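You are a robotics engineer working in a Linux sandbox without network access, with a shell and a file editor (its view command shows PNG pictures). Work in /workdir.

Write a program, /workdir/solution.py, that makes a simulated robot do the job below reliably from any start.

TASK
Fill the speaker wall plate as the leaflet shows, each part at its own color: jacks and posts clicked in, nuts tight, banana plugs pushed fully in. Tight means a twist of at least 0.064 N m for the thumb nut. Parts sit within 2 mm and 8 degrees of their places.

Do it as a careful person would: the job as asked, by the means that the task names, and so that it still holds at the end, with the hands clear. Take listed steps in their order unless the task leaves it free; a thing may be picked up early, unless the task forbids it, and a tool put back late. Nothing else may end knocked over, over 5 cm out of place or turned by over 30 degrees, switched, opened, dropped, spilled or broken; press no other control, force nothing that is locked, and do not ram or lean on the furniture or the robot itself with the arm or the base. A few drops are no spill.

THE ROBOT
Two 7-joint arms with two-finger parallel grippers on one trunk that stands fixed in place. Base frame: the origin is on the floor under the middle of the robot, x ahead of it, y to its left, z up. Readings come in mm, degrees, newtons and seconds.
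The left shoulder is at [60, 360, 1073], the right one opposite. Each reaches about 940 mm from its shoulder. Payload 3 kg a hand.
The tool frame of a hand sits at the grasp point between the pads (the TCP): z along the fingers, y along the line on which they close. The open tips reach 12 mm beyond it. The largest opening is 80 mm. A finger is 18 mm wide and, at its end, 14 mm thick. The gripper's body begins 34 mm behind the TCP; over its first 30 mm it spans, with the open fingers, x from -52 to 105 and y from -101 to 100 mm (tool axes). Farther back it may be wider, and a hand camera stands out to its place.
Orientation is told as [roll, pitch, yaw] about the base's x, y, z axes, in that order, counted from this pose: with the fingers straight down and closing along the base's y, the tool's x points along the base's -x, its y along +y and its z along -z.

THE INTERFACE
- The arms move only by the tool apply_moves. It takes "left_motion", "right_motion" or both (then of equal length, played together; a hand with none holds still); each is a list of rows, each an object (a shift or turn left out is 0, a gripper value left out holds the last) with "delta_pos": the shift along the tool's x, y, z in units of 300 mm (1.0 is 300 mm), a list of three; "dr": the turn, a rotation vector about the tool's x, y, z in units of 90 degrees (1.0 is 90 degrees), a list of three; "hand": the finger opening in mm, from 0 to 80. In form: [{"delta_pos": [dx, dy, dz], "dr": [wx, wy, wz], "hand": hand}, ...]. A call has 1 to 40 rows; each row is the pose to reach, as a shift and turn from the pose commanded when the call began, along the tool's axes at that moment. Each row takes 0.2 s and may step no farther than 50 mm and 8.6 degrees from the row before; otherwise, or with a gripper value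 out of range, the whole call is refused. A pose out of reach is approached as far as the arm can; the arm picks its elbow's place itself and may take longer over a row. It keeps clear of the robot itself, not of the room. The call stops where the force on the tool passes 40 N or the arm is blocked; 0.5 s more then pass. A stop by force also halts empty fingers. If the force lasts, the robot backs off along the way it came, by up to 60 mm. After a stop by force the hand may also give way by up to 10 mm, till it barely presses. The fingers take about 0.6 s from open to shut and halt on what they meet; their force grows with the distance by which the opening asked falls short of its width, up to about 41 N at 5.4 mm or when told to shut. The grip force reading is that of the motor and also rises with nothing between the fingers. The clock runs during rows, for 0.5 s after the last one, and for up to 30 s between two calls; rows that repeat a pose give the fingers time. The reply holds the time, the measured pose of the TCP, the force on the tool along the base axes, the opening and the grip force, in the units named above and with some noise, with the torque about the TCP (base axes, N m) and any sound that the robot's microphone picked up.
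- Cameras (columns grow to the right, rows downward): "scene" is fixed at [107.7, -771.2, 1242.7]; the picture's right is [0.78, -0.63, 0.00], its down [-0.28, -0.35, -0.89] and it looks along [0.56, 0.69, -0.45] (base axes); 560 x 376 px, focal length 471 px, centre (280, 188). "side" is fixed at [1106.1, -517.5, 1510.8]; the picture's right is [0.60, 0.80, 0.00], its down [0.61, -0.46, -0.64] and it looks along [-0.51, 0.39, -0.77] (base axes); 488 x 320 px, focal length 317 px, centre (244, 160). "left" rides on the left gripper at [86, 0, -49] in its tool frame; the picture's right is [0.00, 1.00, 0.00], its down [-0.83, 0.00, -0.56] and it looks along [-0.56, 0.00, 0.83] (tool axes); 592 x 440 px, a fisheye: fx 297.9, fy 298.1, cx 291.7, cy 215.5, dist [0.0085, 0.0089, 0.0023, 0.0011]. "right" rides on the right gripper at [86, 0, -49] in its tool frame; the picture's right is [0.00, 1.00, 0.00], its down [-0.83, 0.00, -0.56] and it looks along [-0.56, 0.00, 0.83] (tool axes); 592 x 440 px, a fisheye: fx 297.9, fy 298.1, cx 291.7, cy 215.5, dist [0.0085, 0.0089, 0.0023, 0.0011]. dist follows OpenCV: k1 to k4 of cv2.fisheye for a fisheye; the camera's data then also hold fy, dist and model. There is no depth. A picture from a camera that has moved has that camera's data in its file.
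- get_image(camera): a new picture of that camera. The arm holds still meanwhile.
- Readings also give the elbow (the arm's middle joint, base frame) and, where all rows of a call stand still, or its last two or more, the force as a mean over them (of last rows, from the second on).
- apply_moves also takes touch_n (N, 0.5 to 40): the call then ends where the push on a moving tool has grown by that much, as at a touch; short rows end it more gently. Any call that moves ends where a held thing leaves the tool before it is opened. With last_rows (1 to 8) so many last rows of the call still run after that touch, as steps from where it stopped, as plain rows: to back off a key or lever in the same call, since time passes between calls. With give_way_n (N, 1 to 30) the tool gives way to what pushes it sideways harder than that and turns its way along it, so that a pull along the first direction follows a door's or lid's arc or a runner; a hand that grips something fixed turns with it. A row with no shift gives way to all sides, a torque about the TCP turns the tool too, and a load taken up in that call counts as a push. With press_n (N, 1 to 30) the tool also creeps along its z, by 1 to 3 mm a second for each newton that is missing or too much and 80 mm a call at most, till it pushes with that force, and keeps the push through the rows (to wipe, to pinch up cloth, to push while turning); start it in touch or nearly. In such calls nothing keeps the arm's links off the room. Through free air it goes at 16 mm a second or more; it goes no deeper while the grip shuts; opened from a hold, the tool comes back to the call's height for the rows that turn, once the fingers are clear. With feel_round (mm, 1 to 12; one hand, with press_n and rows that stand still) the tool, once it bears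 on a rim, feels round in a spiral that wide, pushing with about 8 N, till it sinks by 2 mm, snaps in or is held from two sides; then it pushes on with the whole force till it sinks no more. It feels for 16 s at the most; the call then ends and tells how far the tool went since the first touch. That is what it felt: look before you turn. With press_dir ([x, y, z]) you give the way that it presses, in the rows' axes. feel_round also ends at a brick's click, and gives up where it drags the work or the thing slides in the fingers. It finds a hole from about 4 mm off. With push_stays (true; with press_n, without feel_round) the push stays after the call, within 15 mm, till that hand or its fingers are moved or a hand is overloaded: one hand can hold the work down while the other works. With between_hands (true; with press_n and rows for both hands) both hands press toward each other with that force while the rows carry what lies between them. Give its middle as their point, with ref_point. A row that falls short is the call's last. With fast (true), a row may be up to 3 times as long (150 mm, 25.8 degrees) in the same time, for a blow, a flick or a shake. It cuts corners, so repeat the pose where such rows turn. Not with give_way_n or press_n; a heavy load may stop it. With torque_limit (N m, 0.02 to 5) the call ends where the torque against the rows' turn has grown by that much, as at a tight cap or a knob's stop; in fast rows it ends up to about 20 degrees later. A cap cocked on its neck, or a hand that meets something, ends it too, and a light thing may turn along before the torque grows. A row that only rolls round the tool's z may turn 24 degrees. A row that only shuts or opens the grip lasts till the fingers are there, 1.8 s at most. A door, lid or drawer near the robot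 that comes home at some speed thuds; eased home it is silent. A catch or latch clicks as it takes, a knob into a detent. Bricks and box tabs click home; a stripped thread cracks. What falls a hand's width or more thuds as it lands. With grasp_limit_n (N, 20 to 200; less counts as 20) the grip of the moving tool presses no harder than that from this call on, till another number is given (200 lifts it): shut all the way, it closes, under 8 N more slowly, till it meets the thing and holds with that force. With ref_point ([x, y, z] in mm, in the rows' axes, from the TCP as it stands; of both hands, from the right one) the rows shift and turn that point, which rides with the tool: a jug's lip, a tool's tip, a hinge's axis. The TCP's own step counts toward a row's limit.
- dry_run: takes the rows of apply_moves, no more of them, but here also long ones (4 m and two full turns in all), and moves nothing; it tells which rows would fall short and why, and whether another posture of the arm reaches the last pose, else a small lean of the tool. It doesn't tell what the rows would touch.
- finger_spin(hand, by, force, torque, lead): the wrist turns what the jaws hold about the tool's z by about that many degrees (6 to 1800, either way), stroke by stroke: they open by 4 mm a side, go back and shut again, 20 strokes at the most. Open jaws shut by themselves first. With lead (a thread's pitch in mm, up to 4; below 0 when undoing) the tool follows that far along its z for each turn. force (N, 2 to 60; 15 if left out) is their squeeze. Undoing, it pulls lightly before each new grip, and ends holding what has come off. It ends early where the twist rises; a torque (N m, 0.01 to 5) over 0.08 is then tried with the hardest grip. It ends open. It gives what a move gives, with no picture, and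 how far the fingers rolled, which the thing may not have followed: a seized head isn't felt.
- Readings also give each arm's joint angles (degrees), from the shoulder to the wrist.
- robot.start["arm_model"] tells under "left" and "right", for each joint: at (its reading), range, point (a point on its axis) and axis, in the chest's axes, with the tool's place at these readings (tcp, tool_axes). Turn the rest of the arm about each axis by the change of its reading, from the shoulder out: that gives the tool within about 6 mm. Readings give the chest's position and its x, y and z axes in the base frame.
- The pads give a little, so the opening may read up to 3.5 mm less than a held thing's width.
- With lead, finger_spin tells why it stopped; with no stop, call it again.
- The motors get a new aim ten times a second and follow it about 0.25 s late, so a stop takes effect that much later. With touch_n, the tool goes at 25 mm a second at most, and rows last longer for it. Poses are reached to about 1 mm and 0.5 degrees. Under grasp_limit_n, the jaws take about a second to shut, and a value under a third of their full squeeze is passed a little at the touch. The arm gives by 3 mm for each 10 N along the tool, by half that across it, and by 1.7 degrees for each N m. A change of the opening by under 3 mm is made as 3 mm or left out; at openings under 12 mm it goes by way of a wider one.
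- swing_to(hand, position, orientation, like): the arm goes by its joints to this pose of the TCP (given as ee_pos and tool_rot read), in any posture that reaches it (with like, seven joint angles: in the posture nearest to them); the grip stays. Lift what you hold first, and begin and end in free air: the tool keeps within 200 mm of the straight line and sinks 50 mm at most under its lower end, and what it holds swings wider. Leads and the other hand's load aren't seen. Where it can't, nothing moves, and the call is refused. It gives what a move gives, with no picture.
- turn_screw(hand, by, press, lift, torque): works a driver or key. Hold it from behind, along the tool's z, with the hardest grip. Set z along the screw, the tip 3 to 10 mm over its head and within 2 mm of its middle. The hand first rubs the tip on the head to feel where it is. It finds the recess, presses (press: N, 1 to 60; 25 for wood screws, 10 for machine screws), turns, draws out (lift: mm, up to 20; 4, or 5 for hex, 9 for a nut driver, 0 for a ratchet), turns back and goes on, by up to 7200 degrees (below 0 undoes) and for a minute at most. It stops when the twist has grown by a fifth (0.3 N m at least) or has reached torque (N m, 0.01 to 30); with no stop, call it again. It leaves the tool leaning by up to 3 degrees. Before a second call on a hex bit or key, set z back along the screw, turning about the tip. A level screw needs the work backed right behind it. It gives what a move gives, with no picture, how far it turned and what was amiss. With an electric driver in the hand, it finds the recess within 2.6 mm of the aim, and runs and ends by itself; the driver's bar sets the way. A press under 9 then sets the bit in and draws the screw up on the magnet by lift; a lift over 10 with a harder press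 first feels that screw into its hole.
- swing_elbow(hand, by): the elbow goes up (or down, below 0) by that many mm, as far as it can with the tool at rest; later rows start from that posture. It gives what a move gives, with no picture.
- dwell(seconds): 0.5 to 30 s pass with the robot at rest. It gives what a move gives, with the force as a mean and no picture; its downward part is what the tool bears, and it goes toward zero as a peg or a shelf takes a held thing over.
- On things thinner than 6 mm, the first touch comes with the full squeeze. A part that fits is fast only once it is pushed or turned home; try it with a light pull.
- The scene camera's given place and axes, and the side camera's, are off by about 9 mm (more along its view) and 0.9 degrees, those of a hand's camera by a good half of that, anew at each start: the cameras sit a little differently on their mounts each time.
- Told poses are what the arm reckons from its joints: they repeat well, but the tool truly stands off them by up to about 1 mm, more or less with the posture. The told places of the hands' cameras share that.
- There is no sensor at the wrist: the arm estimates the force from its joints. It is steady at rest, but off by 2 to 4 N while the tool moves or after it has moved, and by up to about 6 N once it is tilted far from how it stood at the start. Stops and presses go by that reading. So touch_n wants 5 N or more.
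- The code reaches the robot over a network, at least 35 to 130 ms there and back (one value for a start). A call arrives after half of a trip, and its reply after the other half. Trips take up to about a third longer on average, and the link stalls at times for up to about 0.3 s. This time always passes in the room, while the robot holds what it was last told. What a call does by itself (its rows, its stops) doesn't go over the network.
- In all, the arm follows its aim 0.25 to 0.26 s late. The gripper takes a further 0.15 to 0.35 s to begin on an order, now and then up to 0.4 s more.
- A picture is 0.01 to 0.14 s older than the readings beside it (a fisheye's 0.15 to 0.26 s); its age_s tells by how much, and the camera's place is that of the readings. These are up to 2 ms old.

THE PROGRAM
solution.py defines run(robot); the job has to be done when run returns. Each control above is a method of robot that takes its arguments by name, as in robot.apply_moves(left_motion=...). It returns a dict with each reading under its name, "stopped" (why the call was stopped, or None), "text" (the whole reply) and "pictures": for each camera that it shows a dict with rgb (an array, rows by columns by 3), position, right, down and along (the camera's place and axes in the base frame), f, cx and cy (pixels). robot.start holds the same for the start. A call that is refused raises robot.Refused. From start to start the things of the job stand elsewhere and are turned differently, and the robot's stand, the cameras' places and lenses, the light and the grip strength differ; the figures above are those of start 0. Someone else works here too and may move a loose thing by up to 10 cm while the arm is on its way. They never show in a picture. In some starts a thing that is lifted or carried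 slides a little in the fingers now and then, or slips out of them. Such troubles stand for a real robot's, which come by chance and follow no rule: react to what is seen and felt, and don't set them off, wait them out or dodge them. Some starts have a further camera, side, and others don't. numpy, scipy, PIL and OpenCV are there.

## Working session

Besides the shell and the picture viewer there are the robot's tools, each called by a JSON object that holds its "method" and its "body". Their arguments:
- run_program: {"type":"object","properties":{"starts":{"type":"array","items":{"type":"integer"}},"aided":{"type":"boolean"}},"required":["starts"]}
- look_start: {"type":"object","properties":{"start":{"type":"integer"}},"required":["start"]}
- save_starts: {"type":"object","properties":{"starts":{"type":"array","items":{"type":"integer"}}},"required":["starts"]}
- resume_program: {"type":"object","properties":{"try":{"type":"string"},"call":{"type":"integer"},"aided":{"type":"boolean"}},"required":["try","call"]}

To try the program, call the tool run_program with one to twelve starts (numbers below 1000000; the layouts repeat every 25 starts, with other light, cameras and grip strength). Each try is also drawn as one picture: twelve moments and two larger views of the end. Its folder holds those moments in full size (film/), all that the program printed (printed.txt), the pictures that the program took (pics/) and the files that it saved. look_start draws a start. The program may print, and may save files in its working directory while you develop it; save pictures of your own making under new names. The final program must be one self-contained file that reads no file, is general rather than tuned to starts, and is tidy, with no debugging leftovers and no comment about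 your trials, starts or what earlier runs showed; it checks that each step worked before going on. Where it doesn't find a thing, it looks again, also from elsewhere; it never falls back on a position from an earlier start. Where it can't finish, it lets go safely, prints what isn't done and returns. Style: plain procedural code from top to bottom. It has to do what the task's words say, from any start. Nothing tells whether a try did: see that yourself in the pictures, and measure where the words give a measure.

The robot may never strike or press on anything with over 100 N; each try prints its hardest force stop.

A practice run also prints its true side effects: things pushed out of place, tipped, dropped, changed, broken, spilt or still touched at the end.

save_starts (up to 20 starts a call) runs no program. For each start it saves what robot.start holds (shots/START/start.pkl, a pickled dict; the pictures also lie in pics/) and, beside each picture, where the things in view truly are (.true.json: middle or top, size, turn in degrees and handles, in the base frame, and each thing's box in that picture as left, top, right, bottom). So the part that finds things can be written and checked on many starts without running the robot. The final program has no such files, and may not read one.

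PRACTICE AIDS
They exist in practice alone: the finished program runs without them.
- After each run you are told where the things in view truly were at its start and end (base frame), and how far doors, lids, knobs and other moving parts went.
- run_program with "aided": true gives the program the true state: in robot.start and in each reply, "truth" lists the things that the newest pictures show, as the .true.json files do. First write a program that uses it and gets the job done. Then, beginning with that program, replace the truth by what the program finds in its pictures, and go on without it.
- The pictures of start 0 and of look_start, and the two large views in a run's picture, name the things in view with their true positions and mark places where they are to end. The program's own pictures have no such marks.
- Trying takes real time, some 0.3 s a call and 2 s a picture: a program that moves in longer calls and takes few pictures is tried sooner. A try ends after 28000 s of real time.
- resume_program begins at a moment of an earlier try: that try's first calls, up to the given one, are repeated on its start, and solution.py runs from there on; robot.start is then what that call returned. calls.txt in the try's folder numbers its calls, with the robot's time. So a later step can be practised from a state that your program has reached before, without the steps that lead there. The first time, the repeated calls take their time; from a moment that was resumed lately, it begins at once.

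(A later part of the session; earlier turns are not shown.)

```bash
cd /workdir && cat src/80_fit.py src/90_run.py; cat build.py
```

```text
# ------------------------------------------------------------------ putting parts in

TIGHT = 0.064  # N m
TIGHT_MARGIN = 0.05  # the reading is noisy, so a nut's twists have to pass TIGHT by this much in all


def sight_kit(job, arm, view):
    """The kit's pose as this arm reckons it in its present posture."""
    screens = job.fitted + ([carried(arm.held, arm.p, arm.R)] if arm.held else [])
    marks = fit_marks(view, job.kit, (5, 3, 2, 1.5), (1.5, 1.5, 0.4, 0.05, 0.05, 0.15), screens)
    note(job, "marks %.2f" % marks.match, marks.p - job.kit.p, turn_of(marks.R @ job.kit.R.T))  #D
    if marks.match < 0.3:
        job.lost_plate = True
        raise Setback("the plate's marks are not where they were")
    return marks


def lower_into(job, arm, seat, R, entry, inside):
    """Lowers the held part to the pose seat, R, feeling for the opening if need be. Gives how high it stays."""
    def descend():
        touch_down(job, arm, seated[2] - 6, seated[2] + inside)
        check_hold(job, arm)

    def height():
        return (arm.p + arm.R @ arm.held.p - seat)[2]

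    tool = R @ arm.held.R.T
    seated = seat - tool @ arm.held.p
    home_in(job, arm, seated + (entry + 2.5) * Z, tool)
    descend()
    note(job, "lowered %.1f" % height(), level(arm.p + arm.R @ arm.held.p - seat))  #D
    if height() > inside:
        play(job, arm, [arm.aim] * 3, press_n=6, feel_round=3, press_dir=(-Z @ arm.aim[1]).tolist())
        descend()
        note(job, "felt %.1f" % height(), level(arm.p + arm.R @ arm.held.p - seat))  #D
    return height()


def roomy(job, arm, options, opening):
    """The first of the tool's poses that leaves room around the hand and that the arm can get to."""
    return next((option for option in sorted(options, key=lambda option: option.cost)
                 if clearance(option.p, option.R, opening, obstacles(job), job.kit.p[2]) > 0
                 and can_travel(job, arm, option.p, option.R)), None)


def new_goal(kind, colour, hole, part=None):
    return Record(kind=kind, colour=colour, hole=hole, part=part, found_empty=False, clicked=False)


def note_in(job, goal):
    goal.part = part_at(goal.kind, goal.colour, seat_of(job.kit, goal), job.kit.R)
    job.fitted.append(goal.part)


def note_out(job, goal):
    job.fitted = [part for part in job.fitted if part is not goal.part]
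    goal.part = None


def note_missing(job, goal):
    note_out(job, goal)
    goal.found_empty = job.stale = True


def put_in(job, arm):
    """Puts the held part into one of its holes, pushes it home if the hold allows, and lets go."""
    name, kind = arm.held.kind, KINDS[arm.held.kind]
    options = [Record(goal=goal, p=option.p + kind.rest * Z, R=option.R, yaw=option.yaw,
                      cost=option.cost + job.doubt * job.chance.random())
               for goal in open_goals(job, arm.held) for option in seatings(job, arm, arm.held, seat_of(job.kit, goal))]
    option = roomy(job, arm, options, arm.opening + 4)
    if not option:
        arm.held.then = "move"
        raise Setback(f"the {name} cannot be put in as it is held")
    goal = job.working = option.goal
    goal.found_empty = False
    travel(job, arm, option.p + (kind.entry + 18) * Z, option.R)
    view = look(job, arm)
    sight_held(job, arm, view)
    kit = sight_kit(job, arm, view)
    R = turn((option.yaw + heading(kit.R[:, 0])) * Z)
    height = lower_into(job, arm, seat_of(kit, goal), R, kind.entry, kind.inside)
    if height > kind.inside:
        raise Setback(f"the {name} stays {height:.0f} mm above its place")
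    if name == "post":
        click(job, arm, name, kind.rest + 1, 22)
        goal.clicked = True
    if name == "plug":
        check_posts(job)
    let_go(job, arm)
    note_in(job, goal)
    lift(job, arm, 28)


def click(job, arm, name, way, force):
    """Pushes down, harder if need be, till a snap is heard."""
    for more in (0, 5):
        heard = len(job.sounds)
        push(job, arm, way, force + more)
        if job.sounds[heard:][-1:] == ["snap"]:
            return
    raise Setback(f"the {name} did not click")


def post_is_loose(job):
    return job.sounds[-1:] == ["pop"]


def check_posts(job):
    if post_is_loose(job):
        raise Setback("a post was heard to come loose")


# ------------------------------------------------------------------ making parts fast

def hover_over(job, goal, height, opening, bound_for=()):
    """Takes a hand upright over a hole, if it can be one that also reaches the places that it is bound for.

    Gives the arm, and the tool point at this height over the seat.
    """
    def effort(arm):
        return 3 * arm.parked + sum(min(100, strain(arm, q, oriented(heading(q - arm.shoulder)))) for q in [p, *bound_for])

    p = seat_of(job.kit, goal) + height * Z
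    for arm in sorted(job.arms, key=effort):
        poses = [oriented(heading(job.kit.R[:, 0]) + yaw) for yaw in range(0, 360, 15)]
        options = [Record(p=p, R=R, cost=strain(arm, p, R) + 0.02 * turn_between(R, arm.R)) for R in poses]
        option = roomy(job, arm, [option for option in options if option.cost < math.inf], opening)
        if option:
            travel(job, arm, p + 25 * Z, option.R, opening)
            return arm, seat_of(sight_kit(job, arm, look(job, arm)), goal) + height * Z
    raise Setback(f"neither hand gets to the {goal.kind}")


def feel_top(job, goal):
    """Touches the part's top with shut finger tips. Gives the arm, its aim at the seated top, and the excess."""
    kind = KINDS[goal.kind]
    arm, p = hover_over(job, goal, overhang(goal.part.solids, -Z) + TIP + kind.rest + 1.5, 0)
    p = p - (kind.rest + 1.5) * Z
    home_in(job, arm, p + (kind.entry + 5) * Z, arm.aim[1])
    touch_down(job, arm, p[2] - 6, p[2] + kind.rest + 1.5, 5)
    excess = arm.p[2] - p[2]
    note(job, "top of", goal.kind, "%.1f" % excess)  #D
    if not -2.5 < excess < kind.entry - 3:
        note_missing(job, goal)
        raise Setback(f"the top of the {goal.kind} is {excess:.0f} mm from where it belongs")
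    return arm, p, excess


def rolling(p, R, angle, step):
    """Poses that turn the tool about its own axis; angles above 0 tighten."""
    count = math.ceil(abs(angle) / step + 1e-6)
    return [(p, R @ turn(angle * i / count * Z)) for i in range(count + 1)]


def rub_down(job, arm, p, height):
    """Spins the nut on with shut finger tips that rest lightly on it. Gives the height that they end at.

    Rubbing it bears far less on the post than a grip that is a little off its axis would.
    """
    above, on = p + (height + 4) * Z, p + (height - 1.4) * Z
    for sweep in (240, 180, 120):
        back = rolling(above, arm.aim[1], twist_of(arm, *arm.aim) - middle_twist(arm) - sweep / 2, 23)
        forth = rolling(on, back[-1][1], sweep, 23)
        path = back[:1] + back + forth[:1] + forth + forth[-1:]
        if can_play(job, arm, path):
            play(job, arm, path, 0)
            note(job, "rubbed %.1f" % (arm.p[2] - p[2]), level(arm.p - p))  #D
            return arm.p[2] - p[2]
    raise Setback(f"the {arm.name} wrist cannot roll over the nut")


def run_down(job, arm, p, height):
    """Rubs the nut down its thread till it sinks no more. Gives the height that it ends at."""
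    heights = [math.inf, math.inf, height]
    for _ in range(15):
        heights.append(rub_down(job, arm, p, heights[-1]))
        check_posts(job)
        if heights[-4] - heights[-1] < 0.4 or (heights[-1] < 0.5 and heights[-2] - heights[-1] < 0.15):
            break
    return heights[-1]


def twist_nut(job, arm, p, start, force):
    """Gives the nut a short turn between the finger tips, from the wrist's twist start on.

    Gives the twist with which it resisted, and the tool point that centres the fingers on it better.
    """
    def torque():
        call(job, "dwell", seconds=1.0)
        return arm.torque[2]

    R = oriented(heading(p - arm.shoulder) + start)
    home_in(job, arm, p, R)
    free, heard = arm.force, len(job.sounds)
    grip(job, arm, 0, force)
    if arm.opening < 13:
        grip(job, arm, 25)
        note_missing(job, job.working)
        raise Setback("there is no nut between the fingers")
    relief = np.clip((arm.force - free) @ R[:, 1] / 6, -0.7, 0.7) * R[:, 1]
    play(job, arm, rolling(arm.aim[0] + relief, arm.aim[1], 16, 3))
    turning = torque()
    grip(job, arm, 25)
    twist = turning - torque()
    note(job, "twist %.2f" % twist, start, force, level(arm.p - p), relief, job.sounds[heard:])  #D
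    check_posts(job)
    return 0 if job.sounds[heard:] else twist, p + relief  # a post that pops and snaps back spoils the reading


def tighten(job, goal):
    """Runs the nut down its thread, and twists it till it resists hard enough.

    The pads get a purchase on the nut only where they meet its ridges, so each grip is taken at another angle.
    """
    arm, p, excess = feel_top(job, goal)
    surplus = 0
    for force, first in ((20, 0), (26, 4), (32, 2), (32, 5)):
        excess = run_down(job, arm, p, excess)
        lift(job, arm, 6)
        play(job, arm, rolling(*arm.aim, twist_of(arm, *arm.aim) - first, 23), 25)
        hold = p + (excess - 4.2) * Z
        for start in range(first, 30, 8):
            twist, hold = twist_nut(job, arm, hold, start, force)
            surplus += max(0, twist - TIGHT)
            if surplus > TIGHT_MARGIN:
                lift(job, arm, 25)
                return
        lift(job, arm, 12)
    raise Setback("the nut does not come tight")


def stack_at(job, hole):
    """The parts in and over one of the plate's holes, from the bottom up."""
    return [part for part in job.fitted if norm(((part.p - job.kit.p) @ job.kit.R)[:2] - hole) < 5]


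def click_post(job, hole):
    """Takes the post in this hole by its collar, raises it a little and pushes it home."""
    stack = stack_at(job, hole)
    job.fitted = [part for part in job.fitted if all(part is not each for each in stack)]
    try:
        arm, p = hover_over(job, new_goal("post", None, hole), TIP + 2.8, 26)
    finally:
        job.fitted += stack
    reach_for(job, arm, p)
    grip(job, arm, 0, 20)
    grip(job, arm, 0)
    try:
        lift(job, arm, 6)
        shift(job, arm, -10 * Z, 1.5, touch_n=6)
        click(job, arm, "post", 3, 22)
    finally:
        grip(job, arm, 26)
    lift(job, arm, 60)


def press_home(job, goal):
    """Feels whether the part is down as far as it goes, and pushes it there if it is not."""
    arm, p, excess = feel_top(job, goal)
    allowed = 1.2 + (KINDS["post"].rest if goal.kind == "post" else 0)
    if goal.kind == "jack" and excess > 2:
        click(job, arm, goal.kind, excess, 24)
    elif excess > allowed:
        push(job, arm, excess, 12)
    if goal.kind == "plug" and len(job.goals) == 1: push(job, arm, 0, 30)  #D
    excess = arm.p[2] - p[2]
    note(job, "pressed to %.1f" % excess)  #D
    lift(job, arm, 20)
    if excess > allowed + 0.8:
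        raise Setback(f"the {goal.kind} stays {excess:.0f} mm above its place")


def fasten(job, goal):
    """Finishes what a part needs once it is in its hole."""
    job.working = goal
    if goal.kind == "nut":
        tighten(job, goal)
    elif not goal.clicked:
        press_home(job, goal)
        if goal.kind == "post":
            click_post(job, goal.hole)
    check_posts(job)
    job.goals = [each for each in job.goals if each is not goal]


def unplug(job, goal):
    arm, p = hover_over(job, goal, KINDS["plug"].neck + TIP, 24, rack_places(job.kit, "plug"))
    reach_for(job, arm, p)
    close_on(job, arm, placed(goal.part, p - (KINDS["plug"].neck + TIP) * Z, job.kit.R), "top", 12.4, "move")
    note_out(job, goal)
    lift(job, arm, 45)


def mend_post(job):
    """Clicks a post in again, unless it snaps back once the hands are off it. A plug has to come out for that."""
    goal = job.working
    for arm in job.arms:
        park(job, arm)
    if post_is_loose(job) and goal.kind == "plug" and goal.part:
        unplug(job, goal)
    elif post_is_loose(job):
        if job.goals[0].kind == "plug":  # the grip may turn the nut
            job.goals.insert(0, new_goal("nut", goal.colour, goal.hole, stack_at(job, goal.hole)[-1]))
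        click_post(job, goal.hole)


# ------------------------------------------------------------------ the job

PATIENCE = 36  # how many steps one part may take


def new_job(robot):
    arms = [Record(name=name, held=None, parked=False, correction=np.zeros(6), light=np.array([1.0, 1, 1, 0, 0, 0]),
                   shoulder=np.add(robot.start["chest position"], robot.start["arm_model"][name]["point"][0]))
            for name in ("left", "right")]
    job = Record(robot=robot, arms=arms, sounds=[], kit=None, table=None, edges=None, bulky=[], loose=[], fitted=[],
                 goals=None, working=None, lost_plate=True, stale=True, tangled=False, surveys=0, failures=[], doubt=0,
                 chance=np.random.default_rng(0))
    job.calls, job.reply = 0, robot.start  #D
    take_readings(job, robot.start)
    for arm in arms:
        arm.aim = arm.p, arm.R
    return job


def get_bearings(job):
    """Finds the plate, reads off what goes where, and looks for the parts."""
    find_plate(job)
    views = measure_plate(job)
    job.lost_plate = False
    if job.goals is None:
        jacks, poles = read_colours(views, job.kit)
        places = {"jack": zip(jacks, JACK_HOLES), "bushing": zip([WHITE] * 4, POST_HOLES)}
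        job.goals = [new_goal(kind, colour, hole)
                     for kind in KINDS for colour, hole in places.get(kind, zip(poles, POST_HOLES))]
        note(job, "colours", jacks, poles)  #D
    survey(job, views)


def due_parts(job):
    return [part for part in job.loose if part.kind == job.goals[0].kind and open_goals(job, part)]


def next_step(job):
    """Does the one thing that is due now."""
    if job.tangled and job.kit:
        untangle(job)
    holder = next((arm for arm in job.arms if arm.held), None)
    if holder:
        check_hold(job, holder)
        then = "move" if post_is_loose(job) or job.lost_plate else holder.held.then
        return {"fit": put_in, "hand over": hand_over, "move": set_down}[then](job, holder)
    if job.lost_plate:
        return get_bearings(job)
    for arm in job.arms:
        straighten(job, arm)
    if post_is_loose(job):
        return mend_post(job)
    for part in due_parts(job):
        for goal in open_goals(job, part):
            if norm(level(part.p - seat_of(job.kit, goal))) < 6 and not goal.part and not goal.found_empty:
                job.loose = [each for each in job.loose if each is not part]
                note_in(job, goal)  # it may have fallen into its hole, which a touch will tell
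    for goal in job.goals:
        if goal.part:
            return fasten(job, goal)
    if due_parts(job) and not job.stale:
        return take(job, due_parts(job))
    survey(job)
    if not due_parts(job):
        due = [goal for goal in job.goals if goal.kind == job.goals[0].kind]
        goal = due[job.surveys % len(due)]
        note_in(job, goal)  # it may sit in its hole unseen
        raise Setback(f"no loose {NAMES[goal.colour]} {goal.kind} is to be seen")


def clear_hands(job):
    for arm in job.arms:
        for step in ([set_down] if arm.held else []) + [park]:
            try:
                step(job, arm)
            except (Setback, job.robot.Refused) as setback:
                print(setback)


def run(robot):
    job = new_job(robot)
    job = restored(job)  #D
    steps, setbacks, fewest = 0, 0, math.inf
    while job.goals != [] and steps < PATIENCE:
        steps += 1
        note_step(job)  #D
        try:
            next_step(job)
        except (Setback, robot.Refused) as setback:
            print(setback)
            note(job, "SETBACK", setback)  #D
            setbacks += 1
            job.tangled |= setbacks % 4 == 0
            for arm in job.arms:
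                if arm.held and setbacks % 3 == 0:
                    arm.held.then = "move"
        if job.goals is not None and len(job.goals) < fewest:
            steps, setbacks, fewest = 0, 0, len(job.goals)
        job.doubt = 3 * setbacks + max(0, steps - 7)
    if job.kit:
        clear_hands(job)
    if job.goals is None:
        print("Not done: the plate could not be measured.")
    for goal in job.goals or ():
        print(f"Not done: the {NAMES[goal.colour]} {goal.kind} at {goal.hole}.")
    note_end(job)  #D
"""build.py [final | dev [state.pkl] [stop-expression]]"""
import sys,glob,re,zlib,base64
mode=sys.argv[1] if len(sys.argv)>1 else 'dev'
text=''.join(open(f).read() for f in sorted(glob.glob('/workdir/src/*.py')))
if mode=='final':
    text=''.join(l for l in text.splitlines(True) if not l.rstrip().endswith('#D'))
else:
    text+=open('/workdir/dev/debug.py').read()
    for a in sys.argv[2:]:
        if a.endswith('.pkl'): text+='\nSTATE=%r\n'%base64.b64encode(zlib.compress(open(a,'rb').read())).decode()
        elif a.endswith('.py'): text+='\n'+open(a).read()
        elif a.isdigit(): text+='\nLIMIT=%s\nUNTIL=%d\n'%(a,__import__('time').time()+int(a)+200)
        else: text+='\nSTOP=%r\n'%a
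compile(text,'solution.py','exec')
open('/workdir/solution.py','w').write(text)
print(mode,len(text.splitlines()),'lines')
```

```bash
cd /workdir && cp -r src src_042 && python3 build.py dev 'job.doubt>=24' 4500
```

```text
dev 2159 lines
```

{"method": "run_program", "body": {"starts": [158,162,163,168,151,170,154,155,167,171,172,166], "aided": true}}

```text
start 158: the program ran to its end; ended at 1681 s after 988 calls; force stops 2, the hardest at 40 N; side effects: none; picture: runs/042_start158/film.png
truly, at the start (base frame, mm): insulating bushing middle [619.0, 43.0, 747.0], turned -65.0 degrees; banana plug middle [510.0, -363.0, 767.0], turned -90.0 degrees; insulating bushing middle [683.0, 187.0, 747.0], turned -53.0 degrees; banana plug middle [510.0, -271.0, 767.0], turned -90.0 degrees; insulating bushing middle [327.0, -96.0, 747.0], turned -29.0 degrees; banana plug middle [510.0, -409.0, 767.0], turned -90.0 degrees; insulating bushing middle [288.0, -39.0, 747.0], turned -102.0 degrees; banana plug middle [510.0, -317.0, 767.0], turned -90.0 degrees; binding post middle [500.0, 129.0, 749.0], turned -106.0 degrees; thumb nut middle [317.0, -312.0, 748.0], turned 98.0 degrees; binding post middle [443.0, 260.0, 749.0], turned 10.0 degrees; thumb nut middle [442.0, -442.0, 748.0], turned -67.0 degrees; binding post middle [411.0, 49.0, 749.0], turned -161.0 degrees; thumb nut middle [324.0, -148.0, 748.0], turned -85.0 degrees; binding post middle [501.0, 225.0, 749.0], turned -94.0 degrees; thumb nut middle [451.0, -371.0, 748.0], turned -78.0 degrees
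truly, at the end (base frame, mm): insulating bushing middle [510.0, -142.0, 786.0], turned -91.0 degrees; banana plug middle [462.0, -142.0, 826.0], turned -70.0 degrees; insulating bushing middle [462.0, -142.0, 786.0], turned -22.0 degrees; banana plug middle [462.0, -38.0, 826.0], turned -91.0 degrees; insulating bushing middle [462.0, -38.0, 786.0], turned -36.0 degrees; banana plug middle [510.0, -38.0, 826.0], turned -50.0 degrees; insulating bushing middle [510.0, -38.0, 786.0], turned -111.0 degrees; banana plug middle [510.0, -142.0, 826.0], turned -85.0 degrees; binding post middle [462.0, -143.0, 793.0], turned -46.0 degrees; thumb nut middle [462.0, -38.0, 811.0], turned 119.0 degrees; binding post middle [462.0, -38.0, 793.0], turned 121.0 degrees; thumb nut middle [462.0, -143.0, 811.0], turned 50.0 degrees; binding post middle [511.0, -38.0, 793.0], turned -130.0 degrees; thumb nut middle [510.0, -142.0, 811.0], turned -110.0 degrees; binding post middle [510.0, -142.0, 794.0], turned -130.0 degrees; thumb nut middle [511.0, -38.0, 811.0], turned -38.0 degrees
the fingers closed to 25 mm on a post of 45 mm
the post is not where it was
the post is no longer between the fingers
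the right hand met something 3 mm before its aim
the right hand met something 2 mm before its aim

start 162: the program ran to its end; ended at 1519 s after 889 calls; force stops 1, the hardest at 40 N; side effects: none; picture: runs/042_start162/film.png
truly, at the start (base frame, mm): insulating bushing middle [380.0, 41.0, 747.0], turned 177.0 degrees; banana plug middle [510.0, -363.0, 767.0], turned -90.0 degrees; insulating bushing middle [572.0, -64.0, 747.0], turned -53.0 degrees; banana plug middle [510.0, -271.0, 767.0], turned -90.0 degrees; insulating bushing middle [601.0, 44.0, 747.0], turned -117.0 degrees; banana plug middle [510.0, -409.0, 767.0], turned -90.0 degrees; insulating bushing middle [375.0, -268.0, 747.0], turned 158.0 degrees; banana plug middle [510.0, -317.0, 767.0], turned -90.0 degrees; binding post middle [475.0, 137.0, 762.0], turned -90.0 degrees; thumb nut middle [576.0, -342.0, 748.0], turned 3.0 degrees; binding post middle [593.0, 223.0, 749.0], turned 2.0 degrees; thumb nut middle [455.0, -446.0, 748.0], turned -86.0 degrees; binding post middle [467.0, 47.0, 749.0], turned -7.0 degrees; thumb nut middle [410.0, -138.0, 748.0], turned -176.0 degrees; binding post middle [509.0, 167.0, 749.0], turned -64.0 degrees; thumb nut middle [442.0, -395.0, 748.0], turned 175.0 degrees
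truly, at the end (base frame, mm): insulating bushing middle [510.0, -142.0, 786.0], turned 109.0 degrees; banana plug middle [462.0, -38.0, 826.0], turned -50.0 degrees; insulating bushing middle [462.0, -142.0, 786.0], turned -29.0 degrees; banana plug middle [462.0, -142.0, 826.0], turned -85.0 degrees; insulating bushing middle [509.0, -37.0, 786.0], turned -119.0 degrees; banana plug middle [510.0, -38.0, 826.0], turned -50.0 degrees; insulating bushing middle [462.0, -38.0, 786.0], turned 173.0 degrees; banana plug middle [510.0, -142.0, 826.0], turned -85.0 degrees; binding post middle [463.0, -38.0, 793.0], turned -124.0 degrees; thumb nut middle [463.0, -38.0, 811.0], turned -1.0 degrees; binding post middle [462.0, -142.0, 793.0], turned 111.0 degrees; thumb nut middle [462.0, -142.0, 811.0], turned 40.0 degrees; binding post middle [509.0, -37.0, 793.0], turned -150.0 degrees; thumb nut middle [510.0, -142.0, 811.0], turned 117.0 degrees; binding post middle [510.0, -142.0, 793.0], turned -157.0 degrees; thumb nut middle [509.0, -37.0, 811.0], turned -163.0 degrees
the bushing is not where it was

start 163: the program ran to its end; ended at 2149 s after 2071 calls; force stops 1, the hardest at 40 N; side effects: none; picture: runs/042_start163/film.png
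truly, at the start (base frame, mm): insulating bushing middle [612.0, 106.0, 747.0], turned 167.0 degrees; banana plug middle [510.0, -363.0, 767.0], turned -90.0 degrees; insulating bushing middle [577.0, -76.0, 747.0], turned -5.0 degrees; banana plug middle [510.0, -271.0, 767.0], turned -90.0 degrees; insulating bushing middle [400.0, -61.0, 747.0], turned 79.0 degrees; banana plug middle [510.0, -409.0, 767.0], turned -90.0 degrees; insulating bushing middle [399.0, -15.0, 747.0], turned -42.0 degrees; banana plug middle [510.0, -317.0, 767.0], turned -90.0 degrees; binding post middle [516.0, 146.0, 749.0], turned 67.0 degrees; thumb nut middle [390.0, -206.0, 748.0], turned -116.0 degrees; binding post middle [433.0, 173.0, 749.0], turned -56.0 degrees; thumb nut middle [298.0, -387.0, 748.0], turned 32.0 degrees; binding post middle [512.0, 48.0, 749.0], turned -113.0 degrees; thumb nut middle [329.0, -260.0, 748.0], turned 79.0 degrees; binding post middle [513.0, 191.0, 749.0], turned -131.0 degrees; thumb nut middle [544.0, -342.0, 748.0], turned 67.0 degrees
truly, at the end (base frame, mm): insulating bushing middle [511.0, -38.0, 786.0], turned 124.0 degrees; banana plug middle [462.0, -39.0, 826.0], turned -50.0 degrees; insulating bushing middle [510.0, -142.0, 786.0], turned -30.0 degrees; banana plug middle [462.0, -142.0, 826.0], turned -85.0 degrees; insulating bushing middle [462.0, -38.0, 786.0], turned 113.0 degrees; banana plug middle [511.0, -38.0, 826.0], turned -50.0 degrees; insulating bushing middle [462.0, -142.0, 786.0], turned -22.0 degrees; banana plug middle [510.0, -142.0, 826.0], turned -85.0 degrees; binding post middle [462.0, -142.0, 794.0], turned -149.0 degrees; thumb nut middle [462.0, -38.0, 811.0], turned -108.0 degrees; binding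 post middle [462.0, -38.0, 794.0], turned 133.0 degrees; thumb nut middle [462.0, -142.0, 811.0], turned 96.0 degrees; binding post middle [511.0, -38.0, 794.0], turned -160.0 degrees; thumb nut middle [511.0, -38.0, 811.0], turned 59.0 degrees; binding post middle [510.0, -142.0, 794.0], turned -178.0 degrees; thumb nut middle [510.0, -142.0, 811.0], turned 87.0 degrees
the fingers closed to 19 mm on a post of 42 mm
the post is no longer between the fingers
the nut cannot be put in as it is held
there is no room to set the nut down
there is no room to set the nut down
there is no room to set the nut down
the right arm cannot get out of the way
the right arm cannot get out of the way

start 168: the program ran to its end; ended at 1549 s after 918 calls; force stops 1, the hardest at 40 N; side effects: none; picture: runs/042_start168/film.png
truly, at the start (base frame, mm): insulating bushing middle [632.0, 140.0, 747.0], turned -150.0 degrees; banana plug middle [510.0, -463.0, 767.0], turned -90.0 degrees; insulating bushing middle [611.0, 78.0, 747.0], turned 91.0 degrees; banana plug middle [510.0, -371.0, 767.0], turned -90.0 degrees; insulating bushing middle [608.0, -72.0, 747.0], turned 56.0 degrees; banana plug middle [510.0, -509.0, 767.0], turned -90.0 degrees; insulating bushing middle [376.0, -316.0, 747.0], turned 151.0 degrees; banana plug middle [510.0, -417.0, 767.0], turned -90.0 degrees; binding post middle [475.0, 37.0, 762.0], turned -90.0 degrees; thumb nut middle [378.0, -428.0, 748.0], turned -15.0 degrees; binding post middle [442.0, 156.0, 749.0], turned 13.0 degrees; thumb nut middle [557.0, -511.0, 748.0], turned -88.0 degrees; binding post middle [501.0, -9.0, 749.0], turned 97.0 degrees; thumb nut middle [533.0, -325.0, 748.0], turned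 28.0 degrees; binding post middle [475.0, 83.0, 762.0], turned -90.0 degrees; thumb nut middle [448.0, -447.0, 748.0], turned -52.0 degrees
truly, at the end (base frame, mm): insulating bushing middle [510.0, -138.0, 786.0], turned -175.0 degrees; banana plug middle [462.0, -138.0, 826.0], turned -72.0 degrees; insulating bushing middle [462.0, -138.0, 786.0], turned 62.0 degrees; banana plug middle [462.0, -242.0, 826.0], turned -70.0 degrees; insulating bushing middle [510.0, -242.0, 786.0], turned 46.0 degrees; banana plug middle [510.0, -138.0, 826.0], turned -71.0 degrees; insulating bushing middle [462.0, -242.0, 786.0], turned 167.0 degrees; banana plug middle [510.0, -242.0, 826.0], turned -70.0 degrees; binding post middle [463.0, -242.0, 793.0], turned -115.0 degrees; thumb nut middle [463.0, -242.0, 811.0], turned -4.0 degrees; binding post middle [462.0, -138.0, 794.0], turned -7.0 degrees; thumb nut middle [462.0, -138.0, 811.0], turned -69.0 degrees; binding post middle [510.0, -138.0, 793.0], turned 94.0 degrees; thumb nut middle [510.0, -138.0, 811.0], turned -54.0 degrees; binding post middle [510.0, -242.0, 794.0], turned -109.0 degrees; thumb nut middle [510.0, -242.0, 811.0], turned -20.0 degrees
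the post is no longer between the fingers

start 151: the program ran to its end; ended at 1425 s after 832 calls; force stops 0; side effects: none; picture: runs/042_start151/film.png
truly, at the start (base frame, mm): insulating bushing middle [765.0, 46.0, 747.0], turned 106.0 degrees; banana plug middle [760.0, -463.0, 767.0], turned -90.0 degrees; insulating bushing middle [652.0, -77.0, 747.0], turned -30.0 degrees; banana plug middle [760.0, -371.0, 767.0], turned -90.0 degrees; insulating bushing middle [605.0, 28.0, 747.0], turned 152.0 degrees; banana plug middle [760.0, -509.0, 767.0], turned -90.0 degrees; insulating bushing middle [747.0, -324.0, 747.0], turned 17.0 degrees; banana plug middle [760.0, -417.0, 767.0], turned -90.0 degrees; binding post middle [725.0, 37.0, 762.0], turned -90.0 degrees; thumb nut middle [677.0, -432.0, 748.0], turned 105.0 degrees; binding post middle [746.0, 171.0, 749.0], turned 145.0 degrees; thumb nut middle [730.0, -554.0, 748.0], turned -50.0 degrees; binding post middle [726.0, -48.0, 749.0], turned 165.0 degrees; thumb nut middle [668.0, -321.0, 748.0], turned -127.0 degrees; binding post middle [725.0, 83.0, 762.0], turned -90.0 degrees; thumb nut middle [576.0, -456.0, 748.0], turned -19.0 degrees
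truly, at the end (base frame, mm): insulating bushing middle [760.0, -242.0, 786.0], turned 105.0 degrees; banana plug middle [712.0, -138.0, 826.0], turned -70.0 degrees; insulating bushing middle [712.0, -138.0, 786.0], turned -10.0 degrees; banana plug middle [712.0, -242.0, 825.0], turned -70.0 degrees; insulating bushing middle [760.0, -138.0, 786.0], turned 142.0 degrees; banana plug middle [760.0, -242.0, 826.0], turned -75.0 degrees; insulating bushing middle [712.0, -242.0, 786.0], turned -56.0 degrees; banana plug middle [760.0, -138.0, 826.0], turned -70.0 degrees; binding post middle [712.0, -138.0, 793.0], turned -103.0 degrees; thumb nut middle [712.0, -138.0, 811.0], turned 125.0 degrees; binding post middle [713.0, -242.0, 793.0], turned 110.0 degrees; thumb nut middle [713.0, -242.0, 810.0], turned 62.0 degrees; binding post middle [760.0, -242.0, 794.0], turned 90.0 degrees; thumb nut middle [760.0, -242.0, 811.0], turned -157.0 degrees; binding post middle [760.0, -138.0, 794.0], turned -100.0 degrees; thumb nut middle [760.0, -138.0, 811.0], turned 49.0 degrees
the fingers closed to 0 mm on a nut of 18 mm
the nut is not where it was

start 170: the program ran to its end; ended at 1502 s after 900 calls; force stops 1, the hardest at 40 N; side effects: none; picture: runs/042_start170/film.png
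truly, at the start (base frame, mm): insulating bushing middle [387.0, 2.0, 747.0], turned -88.0 degrees; banana plug middle [560.0, -413.0, 767.0], turned -90.0 degrees; insulating bushing middle [482.0, 99.0, 747.0], turned 19.0 degrees; banana plug middle [560.0, -321.0, 767.0], turned -90.0 degrees; insulating bushing middle [635.0, 126.0, 747.0], turned 0.0 degrees; banana plug middle [560.0, -459.0, 767.0], turned -90.0 degrees; insulating bushing middle [623.0, -64.0, 747.0], turned 143.0 degrees; banana plug middle [560.0, -367.0, 767.0], turned -90.0 degrees; binding post middle [477.0, 45.0, 749.0], turned -85.0 degrees; thumb nut middle [522.0, -301.0, 748.0], turned 79.0 degrees; binding post middle [619.0, 190.0, 749.0], turned 37.0 degrees; thumb nut middle [389.0, -420.0, 748.0], turned -52.0 degrees; binding post middle [559.0, 21.0, 749.0], turned 35.0 degrees; thumb nut middle [505.0, -369.0, 748.0], turned -134.0 degrees; binding post middle [525.0, 133.0, 762.0], turned -90.0 degrees; thumb nut middle [365.0, -354.0, 748.0], turned -144.0 degrees
truly, at the end (base frame, mm): insulating bushing middle [512.0, -88.0, 786.0], turned -85.0 degrees; banana plug middle [512.0, -192.0, 826.0], turned -70.0 degrees; insulating bushing middle [560.0, -192.0, 786.0], turned -21.0 degrees; banana plug middle [512.0, -88.0, 826.0], turned -65.0 degrees; insulating bushing middle [560.0, -88.0, 786.0], turned -60.0 degrees; banana plug middle [560.0, -88.0, 826.0], turned -25.0 degrees; insulating bushing middle [512.0, -192.0, 786.0], turned 164.0 degrees; banana plug middle [560.0, -192.0, 826.0], turned -70.0 degrees; binding post middle [512.0, -88.0, 794.0], turned -130.0 degrees; thumb nut middle [512.0, -88.0, 811.0], turned 164.0 degrees; binding post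 middle [512.0, -192.0, 794.0], turned 110.0 degrees; thumb nut middle [512.0, -192.0, 811.0], turned -32.0 degrees; binding post middle [560.0, -192.0, 793.0], turned 108.0 degrees; thumb nut middle [560.0, -192.0, 811.0], turned -113.0 degrees; binding post middle [560.0, -88.0, 793.0], turned -125.0 degrees; thumb nut middle [560.0, -88.0, 811.0], turned -167.0 degrees

start 154: the program ran to its end; ended at 465 s after 266 calls; force stops 0; side effects: none; picture: runs/042_start154/film.png
truly, at the start (base frame, mm): insulating bushing middle [534.0, -7.0, 747.0], turned 57.0 degrees; banana plug middle [710.0, -363.0, 767.0], turned -90.0 degrees; insulating bushing middle [817.0, 105.0, 747.0], turned -111.0 degrees; banana plug middle [710.0, -271.0, 767.0], turned -90.0 degrees; insulating bushing middle [549.0, 188.0, 747.0], turned 110.0 degrees; banana plug middle [710.0, -409.0, 767.0], turned -90.0 degrees; insulating bushing middle [629.0, 166.0, 747.0], turned -53.0 degrees; banana plug middle [710.0, -317.0, 767.0], turned -90.0 degrees; binding post middle [721.0, 98.0, 749.0], turned 85.0 degrees; thumb nut middle [541.0, -300.0, 748.0], turned 76.0 degrees; binding post middle [721.0, 236.0, 749.0], turned -13.0 degrees; thumb nut middle [563.0, -384.0, 748.0], turned -39.0 degrees; binding post middle [699.0, 55.0, 749.0], turned -177.0 degrees; thumb nut middle [634.0, -266.0, 748.0], turned 177.0 degrees; binding post middle [711.0, 181.0, 749.0], turned 103.0 degrees; thumb nut middle [759.0, -277.0, 748.0], turned -131.0 degrees
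truly, at the end (base frame, mm): insulating bushing middle [534.0, -7.0, 747.0], turned 57.0 degrees; banana plug middle [710.0, -363.0, 767.0], turned -90.0 degrees; insulating bushing middle [817.0, 105.0, 747.0], turned -111.0 degrees; banana plug middle [710.0, -271.0, 767.0], turned -90.0 degrees; insulating bushing middle [549.0, 188.0, 747.0], turned 110.0 degrees; banana plug middle [710.0, -409.0, 767.0], turned -90.0 degrees; insulating bushing middle [629.0, 166.0, 747.0], turned -53.0 degrees; banana plug middle [710.0, -317.0, 767.0], turned -90.0 degrees; binding post middle [721.0, 98.0, 749.0], turned 85.0 degrees; thumb nut middle [541.0, -300.0, 748.0], turned 76.0 degrees; binding post middle [721.0, 236.0, 749.0], turned -13.0 degrees; thumb nut middle [563.0, -384.0, 748.0], turned -39.0 degrees; binding post middle [699.0, 55.0, 749.0], turned -177.0 degrees; thumb nut middle [634.0, -266.0, 748.0], turned 177.0 degrees; binding post middle [711.0, 181.0, 749.0], turned 103.0 degrees; thumb nut middle [759.0, -277.0, 748.0], turned -131.0 degrees
the fingers closed to 8 mm on a jack of 25 mm
the fingers closed to 8 mm on a jack of 25 mm
the fingers closed to 9 mm on a jack of 25 mm
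the fingers closed to 8 mm on a jack of 25 mm
the fingers closed to 8 mm on a jack of 25 mm
the right hand met something 5 mm before its aim
stopped for debugging

start 155: the program ran to its end; ended at 1998 s after 1157 calls; force stops 1, the hardest at 40 N; side effects: none; picture: runs/042_start155/film.png
truly, at the start (base frame, mm): insulating bushing middle [379.0, 109.0, 747.0], turned -168.0 degrees; banana plug middle [560.0, -413.0, 767.0], turned -90.0 degrees; insulating bushing middle [642.0, 186.0, 747.0], turned 23.0 degrees; banana plug middle [560.0, -321.0, 767.0], turned -90.0 degrees; insulating bushing middle [636.0, -149.0, 747.0], turned 49.0 degrees; banana plug middle [560.0, -459.0, 767.0], turned -90.0 degrees; insulating bushing middle [420.0, 37.0, 747.0], turned -167.0 degrees; banana plug middle [560.0, -367.0, 767.0], turned -90.0 degrees; binding post middle [572.0, 81.0, 749.0], turned -87.0 degrees; thumb nut middle [606.0, -341.0, 748.0], turned -125.0 degrees; binding post middle [481.0, 95.0, 749.0], turned -117.0 degrees; thumb nut middle [445.0, -560.0, 748.0], turned 64.0 degrees; binding post middle [525.0, 41.0, 762.0], turned -90.0 degrees; thumb nut middle [506.0, -312.0, 748.0], turned 93.0 degrees; binding post middle [525.0, 133.0, 762.0], turned -90.0 degrees; thumb nut middle [427.0, -413.0, 748.0], turned -11.0 degrees
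truly, at the end (base frame, mm): insulating bushing middle [512.0, -88.0, 786.0], turned -159.0 degrees; banana plug middle [512.0, -88.0, 826.0], turned 53.0 degrees; insulating bushing middle [560.0, -88.0, 786.0], turned -5.0 degrees; banana plug middle [512.0, -193.0, 826.0], turned -85.0 degrees; insulating bushing middle [512.0, -193.0, 786.0], turned 56.0 degrees; banana plug middle [560.0, -88.0, 826.0], turned -70.0 degrees; insulating bushing middle [559.0, -192.0, 786.0], turned 144.0 degrees; banana plug middle [560.0, -192.0, 826.0], turned -70.0 degrees; binding post middle [512.0, -88.0, 794.0], turned -131.0 degrees; thumb nut middle [512.0, -193.0, 811.0], turned -127.0 degrees; binding post middle [512.0, -193.0, 794.0], turned -11.0 degrees; thumb nut middle [512.0, -88.0, 811.0], turned -171.0 degrees; binding post middle [560.0, -192.0, 793.0], turned -140.0 degrees; thumb nut middle [560.0, -192.0, 811.0], turned 68.0 degrees; binding post middle [561.0, -88.0, 793.0], turned -98.0 degrees; thumb nut middle [561.0, -88.0, 811.0], turned 14.0 degrees
the fingers closed to 22 mm on a post of 44 mm
the post is no longer between the fingers
a post was heard to come loose
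a post was heard to come loose
a post was heard to come loose

start 167: the program ran to its end; ended at 724 s after 413 calls; force stops 0; side effects: spkbush is still touched; picture: runs/042_start167/film.png
truly, at the start (base frame, mm): insulating bushing middle [690.0, -49.0, 747.0], turned 136.0 degrees; banana plug middle [610.0, -363.0, 767.0], turned -90.0 degrees; insulating bushing middle [755.0, 198.0, 747.0], turned 132.0 degrees; banana plug middle [610.0, -271.0, 767.0], turned -90.0 degrees; insulating bushing middle [403.0, -77.0, 747.0], turned -84.0 degrees; banana plug middle [610.0, -409.0, 767.0], turned -90.0 degrees; insulating bushing middle [539.0, 84.0, 747.0], turned -45.0 degrees; banana plug middle [610.0, -317.0, 767.0], turned -90.0 degrees; binding post middle [575.0, 137.0, 762.0], turned -90.0 degrees; thumb nut middle [671.0, -245.0, 748.0], turned 7.0 degrees; binding post middle [575.0, 229.0, 762.0], turned -90.0 degrees; thumb nut middle [409.0, -299.0, 748.0], turned -177.0 degrees; binding post middle [570.0, 36.0, 749.0], turned -10.0 degrees; thumb nut middle [565.0, -252.0, 748.0], turned 139.0 degrees; binding post middle [610.0, 208.0, 749.0], turned -131.0 degrees; thumb nut middle [493.0, -297.0, 748.0], turned -25.0 degrees
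truly, at the end (base frame, mm): insulating bushing middle [562.0, -38.0, 786.0], turned 111.0 degrees; banana plug middle [610.0, -363.0, 767.0], turned -90.0 degrees; insulating bushing middle [612.0, 92.0, 752.0], turned 50.0 degrees; banana plug middle [610.0, -271.0, 767.0], turned -90.0 degrees; insulating bushing middle [610.0, -143.0, 786.0], turned -77.0 degrees; banana plug middle [610.0, -409.0, 767.0], turned -90.0 degrees; insulating bushing middle [610.0, -38.0, 786.0], turned -20.0 degrees; banana plug middle [610.0, -317.0, 767.0], turned -90.0 degrees; binding post middle [575.0, 137.0, 762.0], turned -90.0 degrees; thumb nut middle [671.0, -245.0, 748.0], turned 7.0 degrees; binding post middle [575.0, 229.0, 762.0], turned -90.0 degrees; thumb nut middle [409.0, -299.0, 748.0], turned -177.0 degrees; binding post middle [570.0, 36.0, 749.0], turned -10.0 degrees; thumb nut middle [565.0, -252.0, 748.0], turned 139.0 degrees; binding post middle [610.0, 208.0, 749.0], turned -131.0 degrees; thumb nut middle [493.0, -297.0, 748.0], turned -25.0 degrees
the bushing is no longer between the fingers
the fingers closed to 13 mm on a bushing of 21 mm
the fingers closed to 13 mm on a bushing of 21 mm
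the fingers closed to 13 mm on a bushing of 21 mm
the fingers closed to 14 mm on a bushing of 22 mm
the fingers closed to 13 mm on a bushing of 21 mm
the fingers closed to 13 mm on a bushing of 21 mm
the fingers closed to 13 mm on a bushing of 21 mm
the fingers closed to 13 mm on a bushing of 21 mm
the fingers closed to 13 mm on a bushing of 22 mm
stopped for debugging

start 171: the program ran to its end; ended at 944 s after 586 calls; force stops 0; side effects: none; picture: runs/042_start171/film.png
truly, at the start (base frame, mm): insulating bushing middle [472.0, 131.0, 747.0], turned 132.0 degrees; banana plug middle [660.0, -363.0, 767.0], turned -90.0 degrees; insulating bushing middle [505.0, -87.0, 747.0], turned -71.0 degrees; banana plug middle [660.0, -271.0, 767.0], turned -90.0 degrees; insulating bushing middle [457.0, 1.0, 747.0], turned -63.0 degrees; banana plug middle [660.0, -409.0, 767.0], turned -90.0 degrees; insulating bushing middle [510.0, -133.0, 747.0], turned 40.0 degrees; banana plug middle [660.0, -317.0, 767.0], turned -90.0 degrees; binding post middle [652.0, 147.0, 749.0], turned 95.0 degrees; thumb nut middle [506.0, -214.0, 748.0], turned 142.0 degrees; binding post middle [665.0, 243.0, 749.0], turned -10.0 degrees; thumb nut middle [529.0, -370.0, 748.0], turned 134.0 degrees; binding post middle [646.0, 50.0, 749.0], turned -162.0 degrees; thumb nut middle [557.0, -226.0, 748.0], turned -61.0 degrees; binding post middle [625.0, 183.0, 762.0], turned -90.0 degrees; thumb nut middle [512.0, -298.0, 748.0], turned -99.0 degrees
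truly, at the end (base frame, mm): insulating bushing middle [612.0, -38.0, 786.0], turned 122.0 degrees; banana plug middle [660.0, -363.0, 767.0], turned -90.0 degrees; insulating bushing middle [660.0, -142.0, 786.0], turned -68.0 degrees; banana plug middle [660.0, -271.0, 767.0], turned -90.0 degrees; insulating bushing middle [660.0, -38.0, 786.0], turned -58.0 degrees; banana plug middle [660.0, -409.0, 767.0], turned -90.0 degrees; insulating bushing middle [612.0, -142.0, 786.0], turned 48.0 degrees; banana plug middle [660.0, -317.0, 767.0], turned -90.0 degrees; binding post middle [652.0, 147.0, 749.0], turned 95.0 degrees; thumb nut middle [506.0, -214.0, 748.0], turned 142.0 degrees; binding post middle [612.0, -142.0, 794.0], turned 109.0 degrees; thumb nut middle [529.0, -370.0, 748.0], turned 134.0 degrees; binding post middle [660.0, -142.0, 794.0], turned 110.0 degrees; thumb nut middle [557.0, -226.0, 748.0], turned -61.0 degrees; binding post middle [660.0, -38.0, 794.0], turned -116.0 degrees; thumb nut middle [512.0, -298.0, 748.0], turned -99.0 degrees
no loose black post is to be seen
the top of the post is -7 mm from where it belongs
no loose black post is to be seen
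the top of the post is -6 mm from where it belongs
no loose black post is to be seen
the top of the post is -6 mm from where it belongs
no loose black post is to be seen
the top of the post is -6 mm from where it belongs
stopped for debugging

start 172: the program ran to its end; ended at 1572 s after 889 calls; force stops 0; side effects: none; picture: runs/042_start172/film.png
truly, at the start (base frame, mm): insulating bushing middle [567.0, -68.0, 747.0], turned -163.0 degrees; banana plug middle [710.0, -463.0, 767.0], turned -90.0 degrees; insulating bushing middle [564.0, 4.0, 747.0], turned 175.0 degrees; banana plug middle [710.0, -371.0, 767.0], turned -90.0 degrees; insulating bushing middle [508.0, 40.0, 747.0], turned 159.0 degrees; banana plug middle [710.0, -509.0, 767.0], turned -90.0 degrees; insulating bushing middle [816.0, 40.0, 747.0], turned -178.0 degrees; banana plug middle [710.0, -417.0, 767.0], turned -90.0 degrees; binding post middle [675.0, 37.0, 762.0], turned -90.0 degrees; thumb nut middle [512.0, -320.0, 748.0], turned 2.0 degrees; binding post middle [675.0, 129.0, 762.0], turned -90.0 degrees; thumb nut middle [594.0, -532.0, 748.0], turned -78.0 degrees; binding post middle [715.0, -21.0, 749.0], turned -123.0 degrees; thumb nut middle [516.0, -240.0, 748.0], turned -178.0 degrees; binding post middle [675.0, 83.0, 762.0], turned -90.0 degrees; thumb nut middle [558.0, -376.0, 748.0], turned 110.0 degrees
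truly, at the end (base frame, mm): insulating bushing middle [662.0, -138.0, 786.0], turned -174.0 degrees; banana plug middle [662.0, -242.0, 826.0], turned -70.0 degrees; insulating bushing middle [662.0, -242.0, 786.0], turned 167.0 degrees; banana plug middle [662.0, -138.0, 826.0], turned -70.0 degrees; insulating bushing middle [710.0, -138.0, 786.0], turned 150.0 degrees; banana plug middle [710.0, -242.0, 826.0], turned -75.0 degrees; insulating bushing middle [710.0, -242.0, 786.0], turned 125.0 degrees; banana plug middle [710.0, -138.0, 826.0], turned -70.0 degrees; binding post middle [662.0, -138.0, 794.0], turned -120.0 degrees; thumb nut middle [662.0, -138.0, 811.0], turned -9.0 degrees; binding post middle [663.0, -242.0, 793.0], turned -135.0 degrees; thumb nut middle [663.0, -242.0, 811.0], turned -32.0 degrees; binding post middle [710.0, -242.0, 793.0], turned 91.0 degrees; thumb nut middle [710.0, -138.0, 811.0], turned -174.0 degrees; binding post middle [710.0, -138.0, 794.0], turned -107.0 degrees; thumb nut middle [710.0, -242.0, 811.0], turned 115.0 degrees

start 166: the program ran to its end; ended at 1636 s after 993 calls; force stops 0; side effects: none; picture: runs/042_start166/film.png
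truly, at the start (base frame, mm): insulating bushing middle [706.0, 1.0, 747.0], turned -146.0 degrees; banana plug middle [710.0, -463.0, 767.0], turned -90.0 degrees; insulating bushing middle [872.0, 81.0, 747.0], turned 171.0 degrees; banana plug middle [710.0, -371.0, 767.0], turned -90.0 degrees; insulating bushing middle [523.0, -229.0, 747.0], turned -64.0 degrees; banana plug middle [710.0, -509.0, 767.0], turned -90.0 degrees; insulating bushing middle [578.0, -151.0, 747.0], turned -4.0 degrees; banana plug middle [710.0, -417.0, 767.0], turned -90.0 degrees; binding post middle [538.0, 14.0, 749.0], turned -93.0 degrees; thumb nut middle [643.0, -434.0, 748.0], turned 167.0 degrees; binding post middle [732.0, 124.0, 749.0], turned 127.0 degrees; thumb nut middle [486.0, -532.0, 748.0], turned 141.0 degrees; binding post middle [694.0, -57.0, 749.0], turned 144.0 degrees; thumb nut middle [556.0, -298.0, 748.0], turned 107.0 degrees; binding post middle [705.0, 73.0, 749.0], turned -117.0 degrees; thumb nut middle [647.0, -335.0, 748.0], turned -70.0 degrees
truly, at the end (base frame, mm): insulating bushing middle [662.0, -242.0, 786.0], turned -141.0 degrees; banana plug middle [662.0, -242.0, 826.0], turned -70.0 degrees; insulating bushing middle [709.0, -242.0, 786.0], turned -151.0 degrees; banana plug middle [662.0, -138.0, 826.0], turned -70.0 degrees; insulating bushing middle [662.0, -138.0, 786.0], turned -61.0 degrees; banana plug middle [710.0, -138.0, 826.0], turned -55.0 degrees; insulating bushing middle [710.0, -138.0, 786.0], turned -1.0 degrees; banana plug middle [709.0, -242.0, 826.0], turned -90.0 degrees; binding post middle [662.0, -242.0, 793.0], turned -119.0 degrees; thumb nut middle [662.0, -138.0, 811.0], turned 171.0 degrees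; binding post middle [662.0, -138.0, 793.0], turned 118.0 degrees; thumb nut middle [662.0, -242.0, 811.0], turned 158.0 degrees; binding post middle [710.0, -138.0, 794.0], turned -131.0 degrees; thumb nut middle [710.0, -138.0, 811.0], turned 114.0 degrees; binding post middle [710.0, -242.0, 794.0], turned 59.0 degrees; thumb nut middle [710.0, -242.0, 811.0], turned -10.0 degrees
the post is no longer between the fingers
the post is no longer between the fingers
the fingers closed to 25 mm on a post of 42 mm
the post is no longer between the fingers
```

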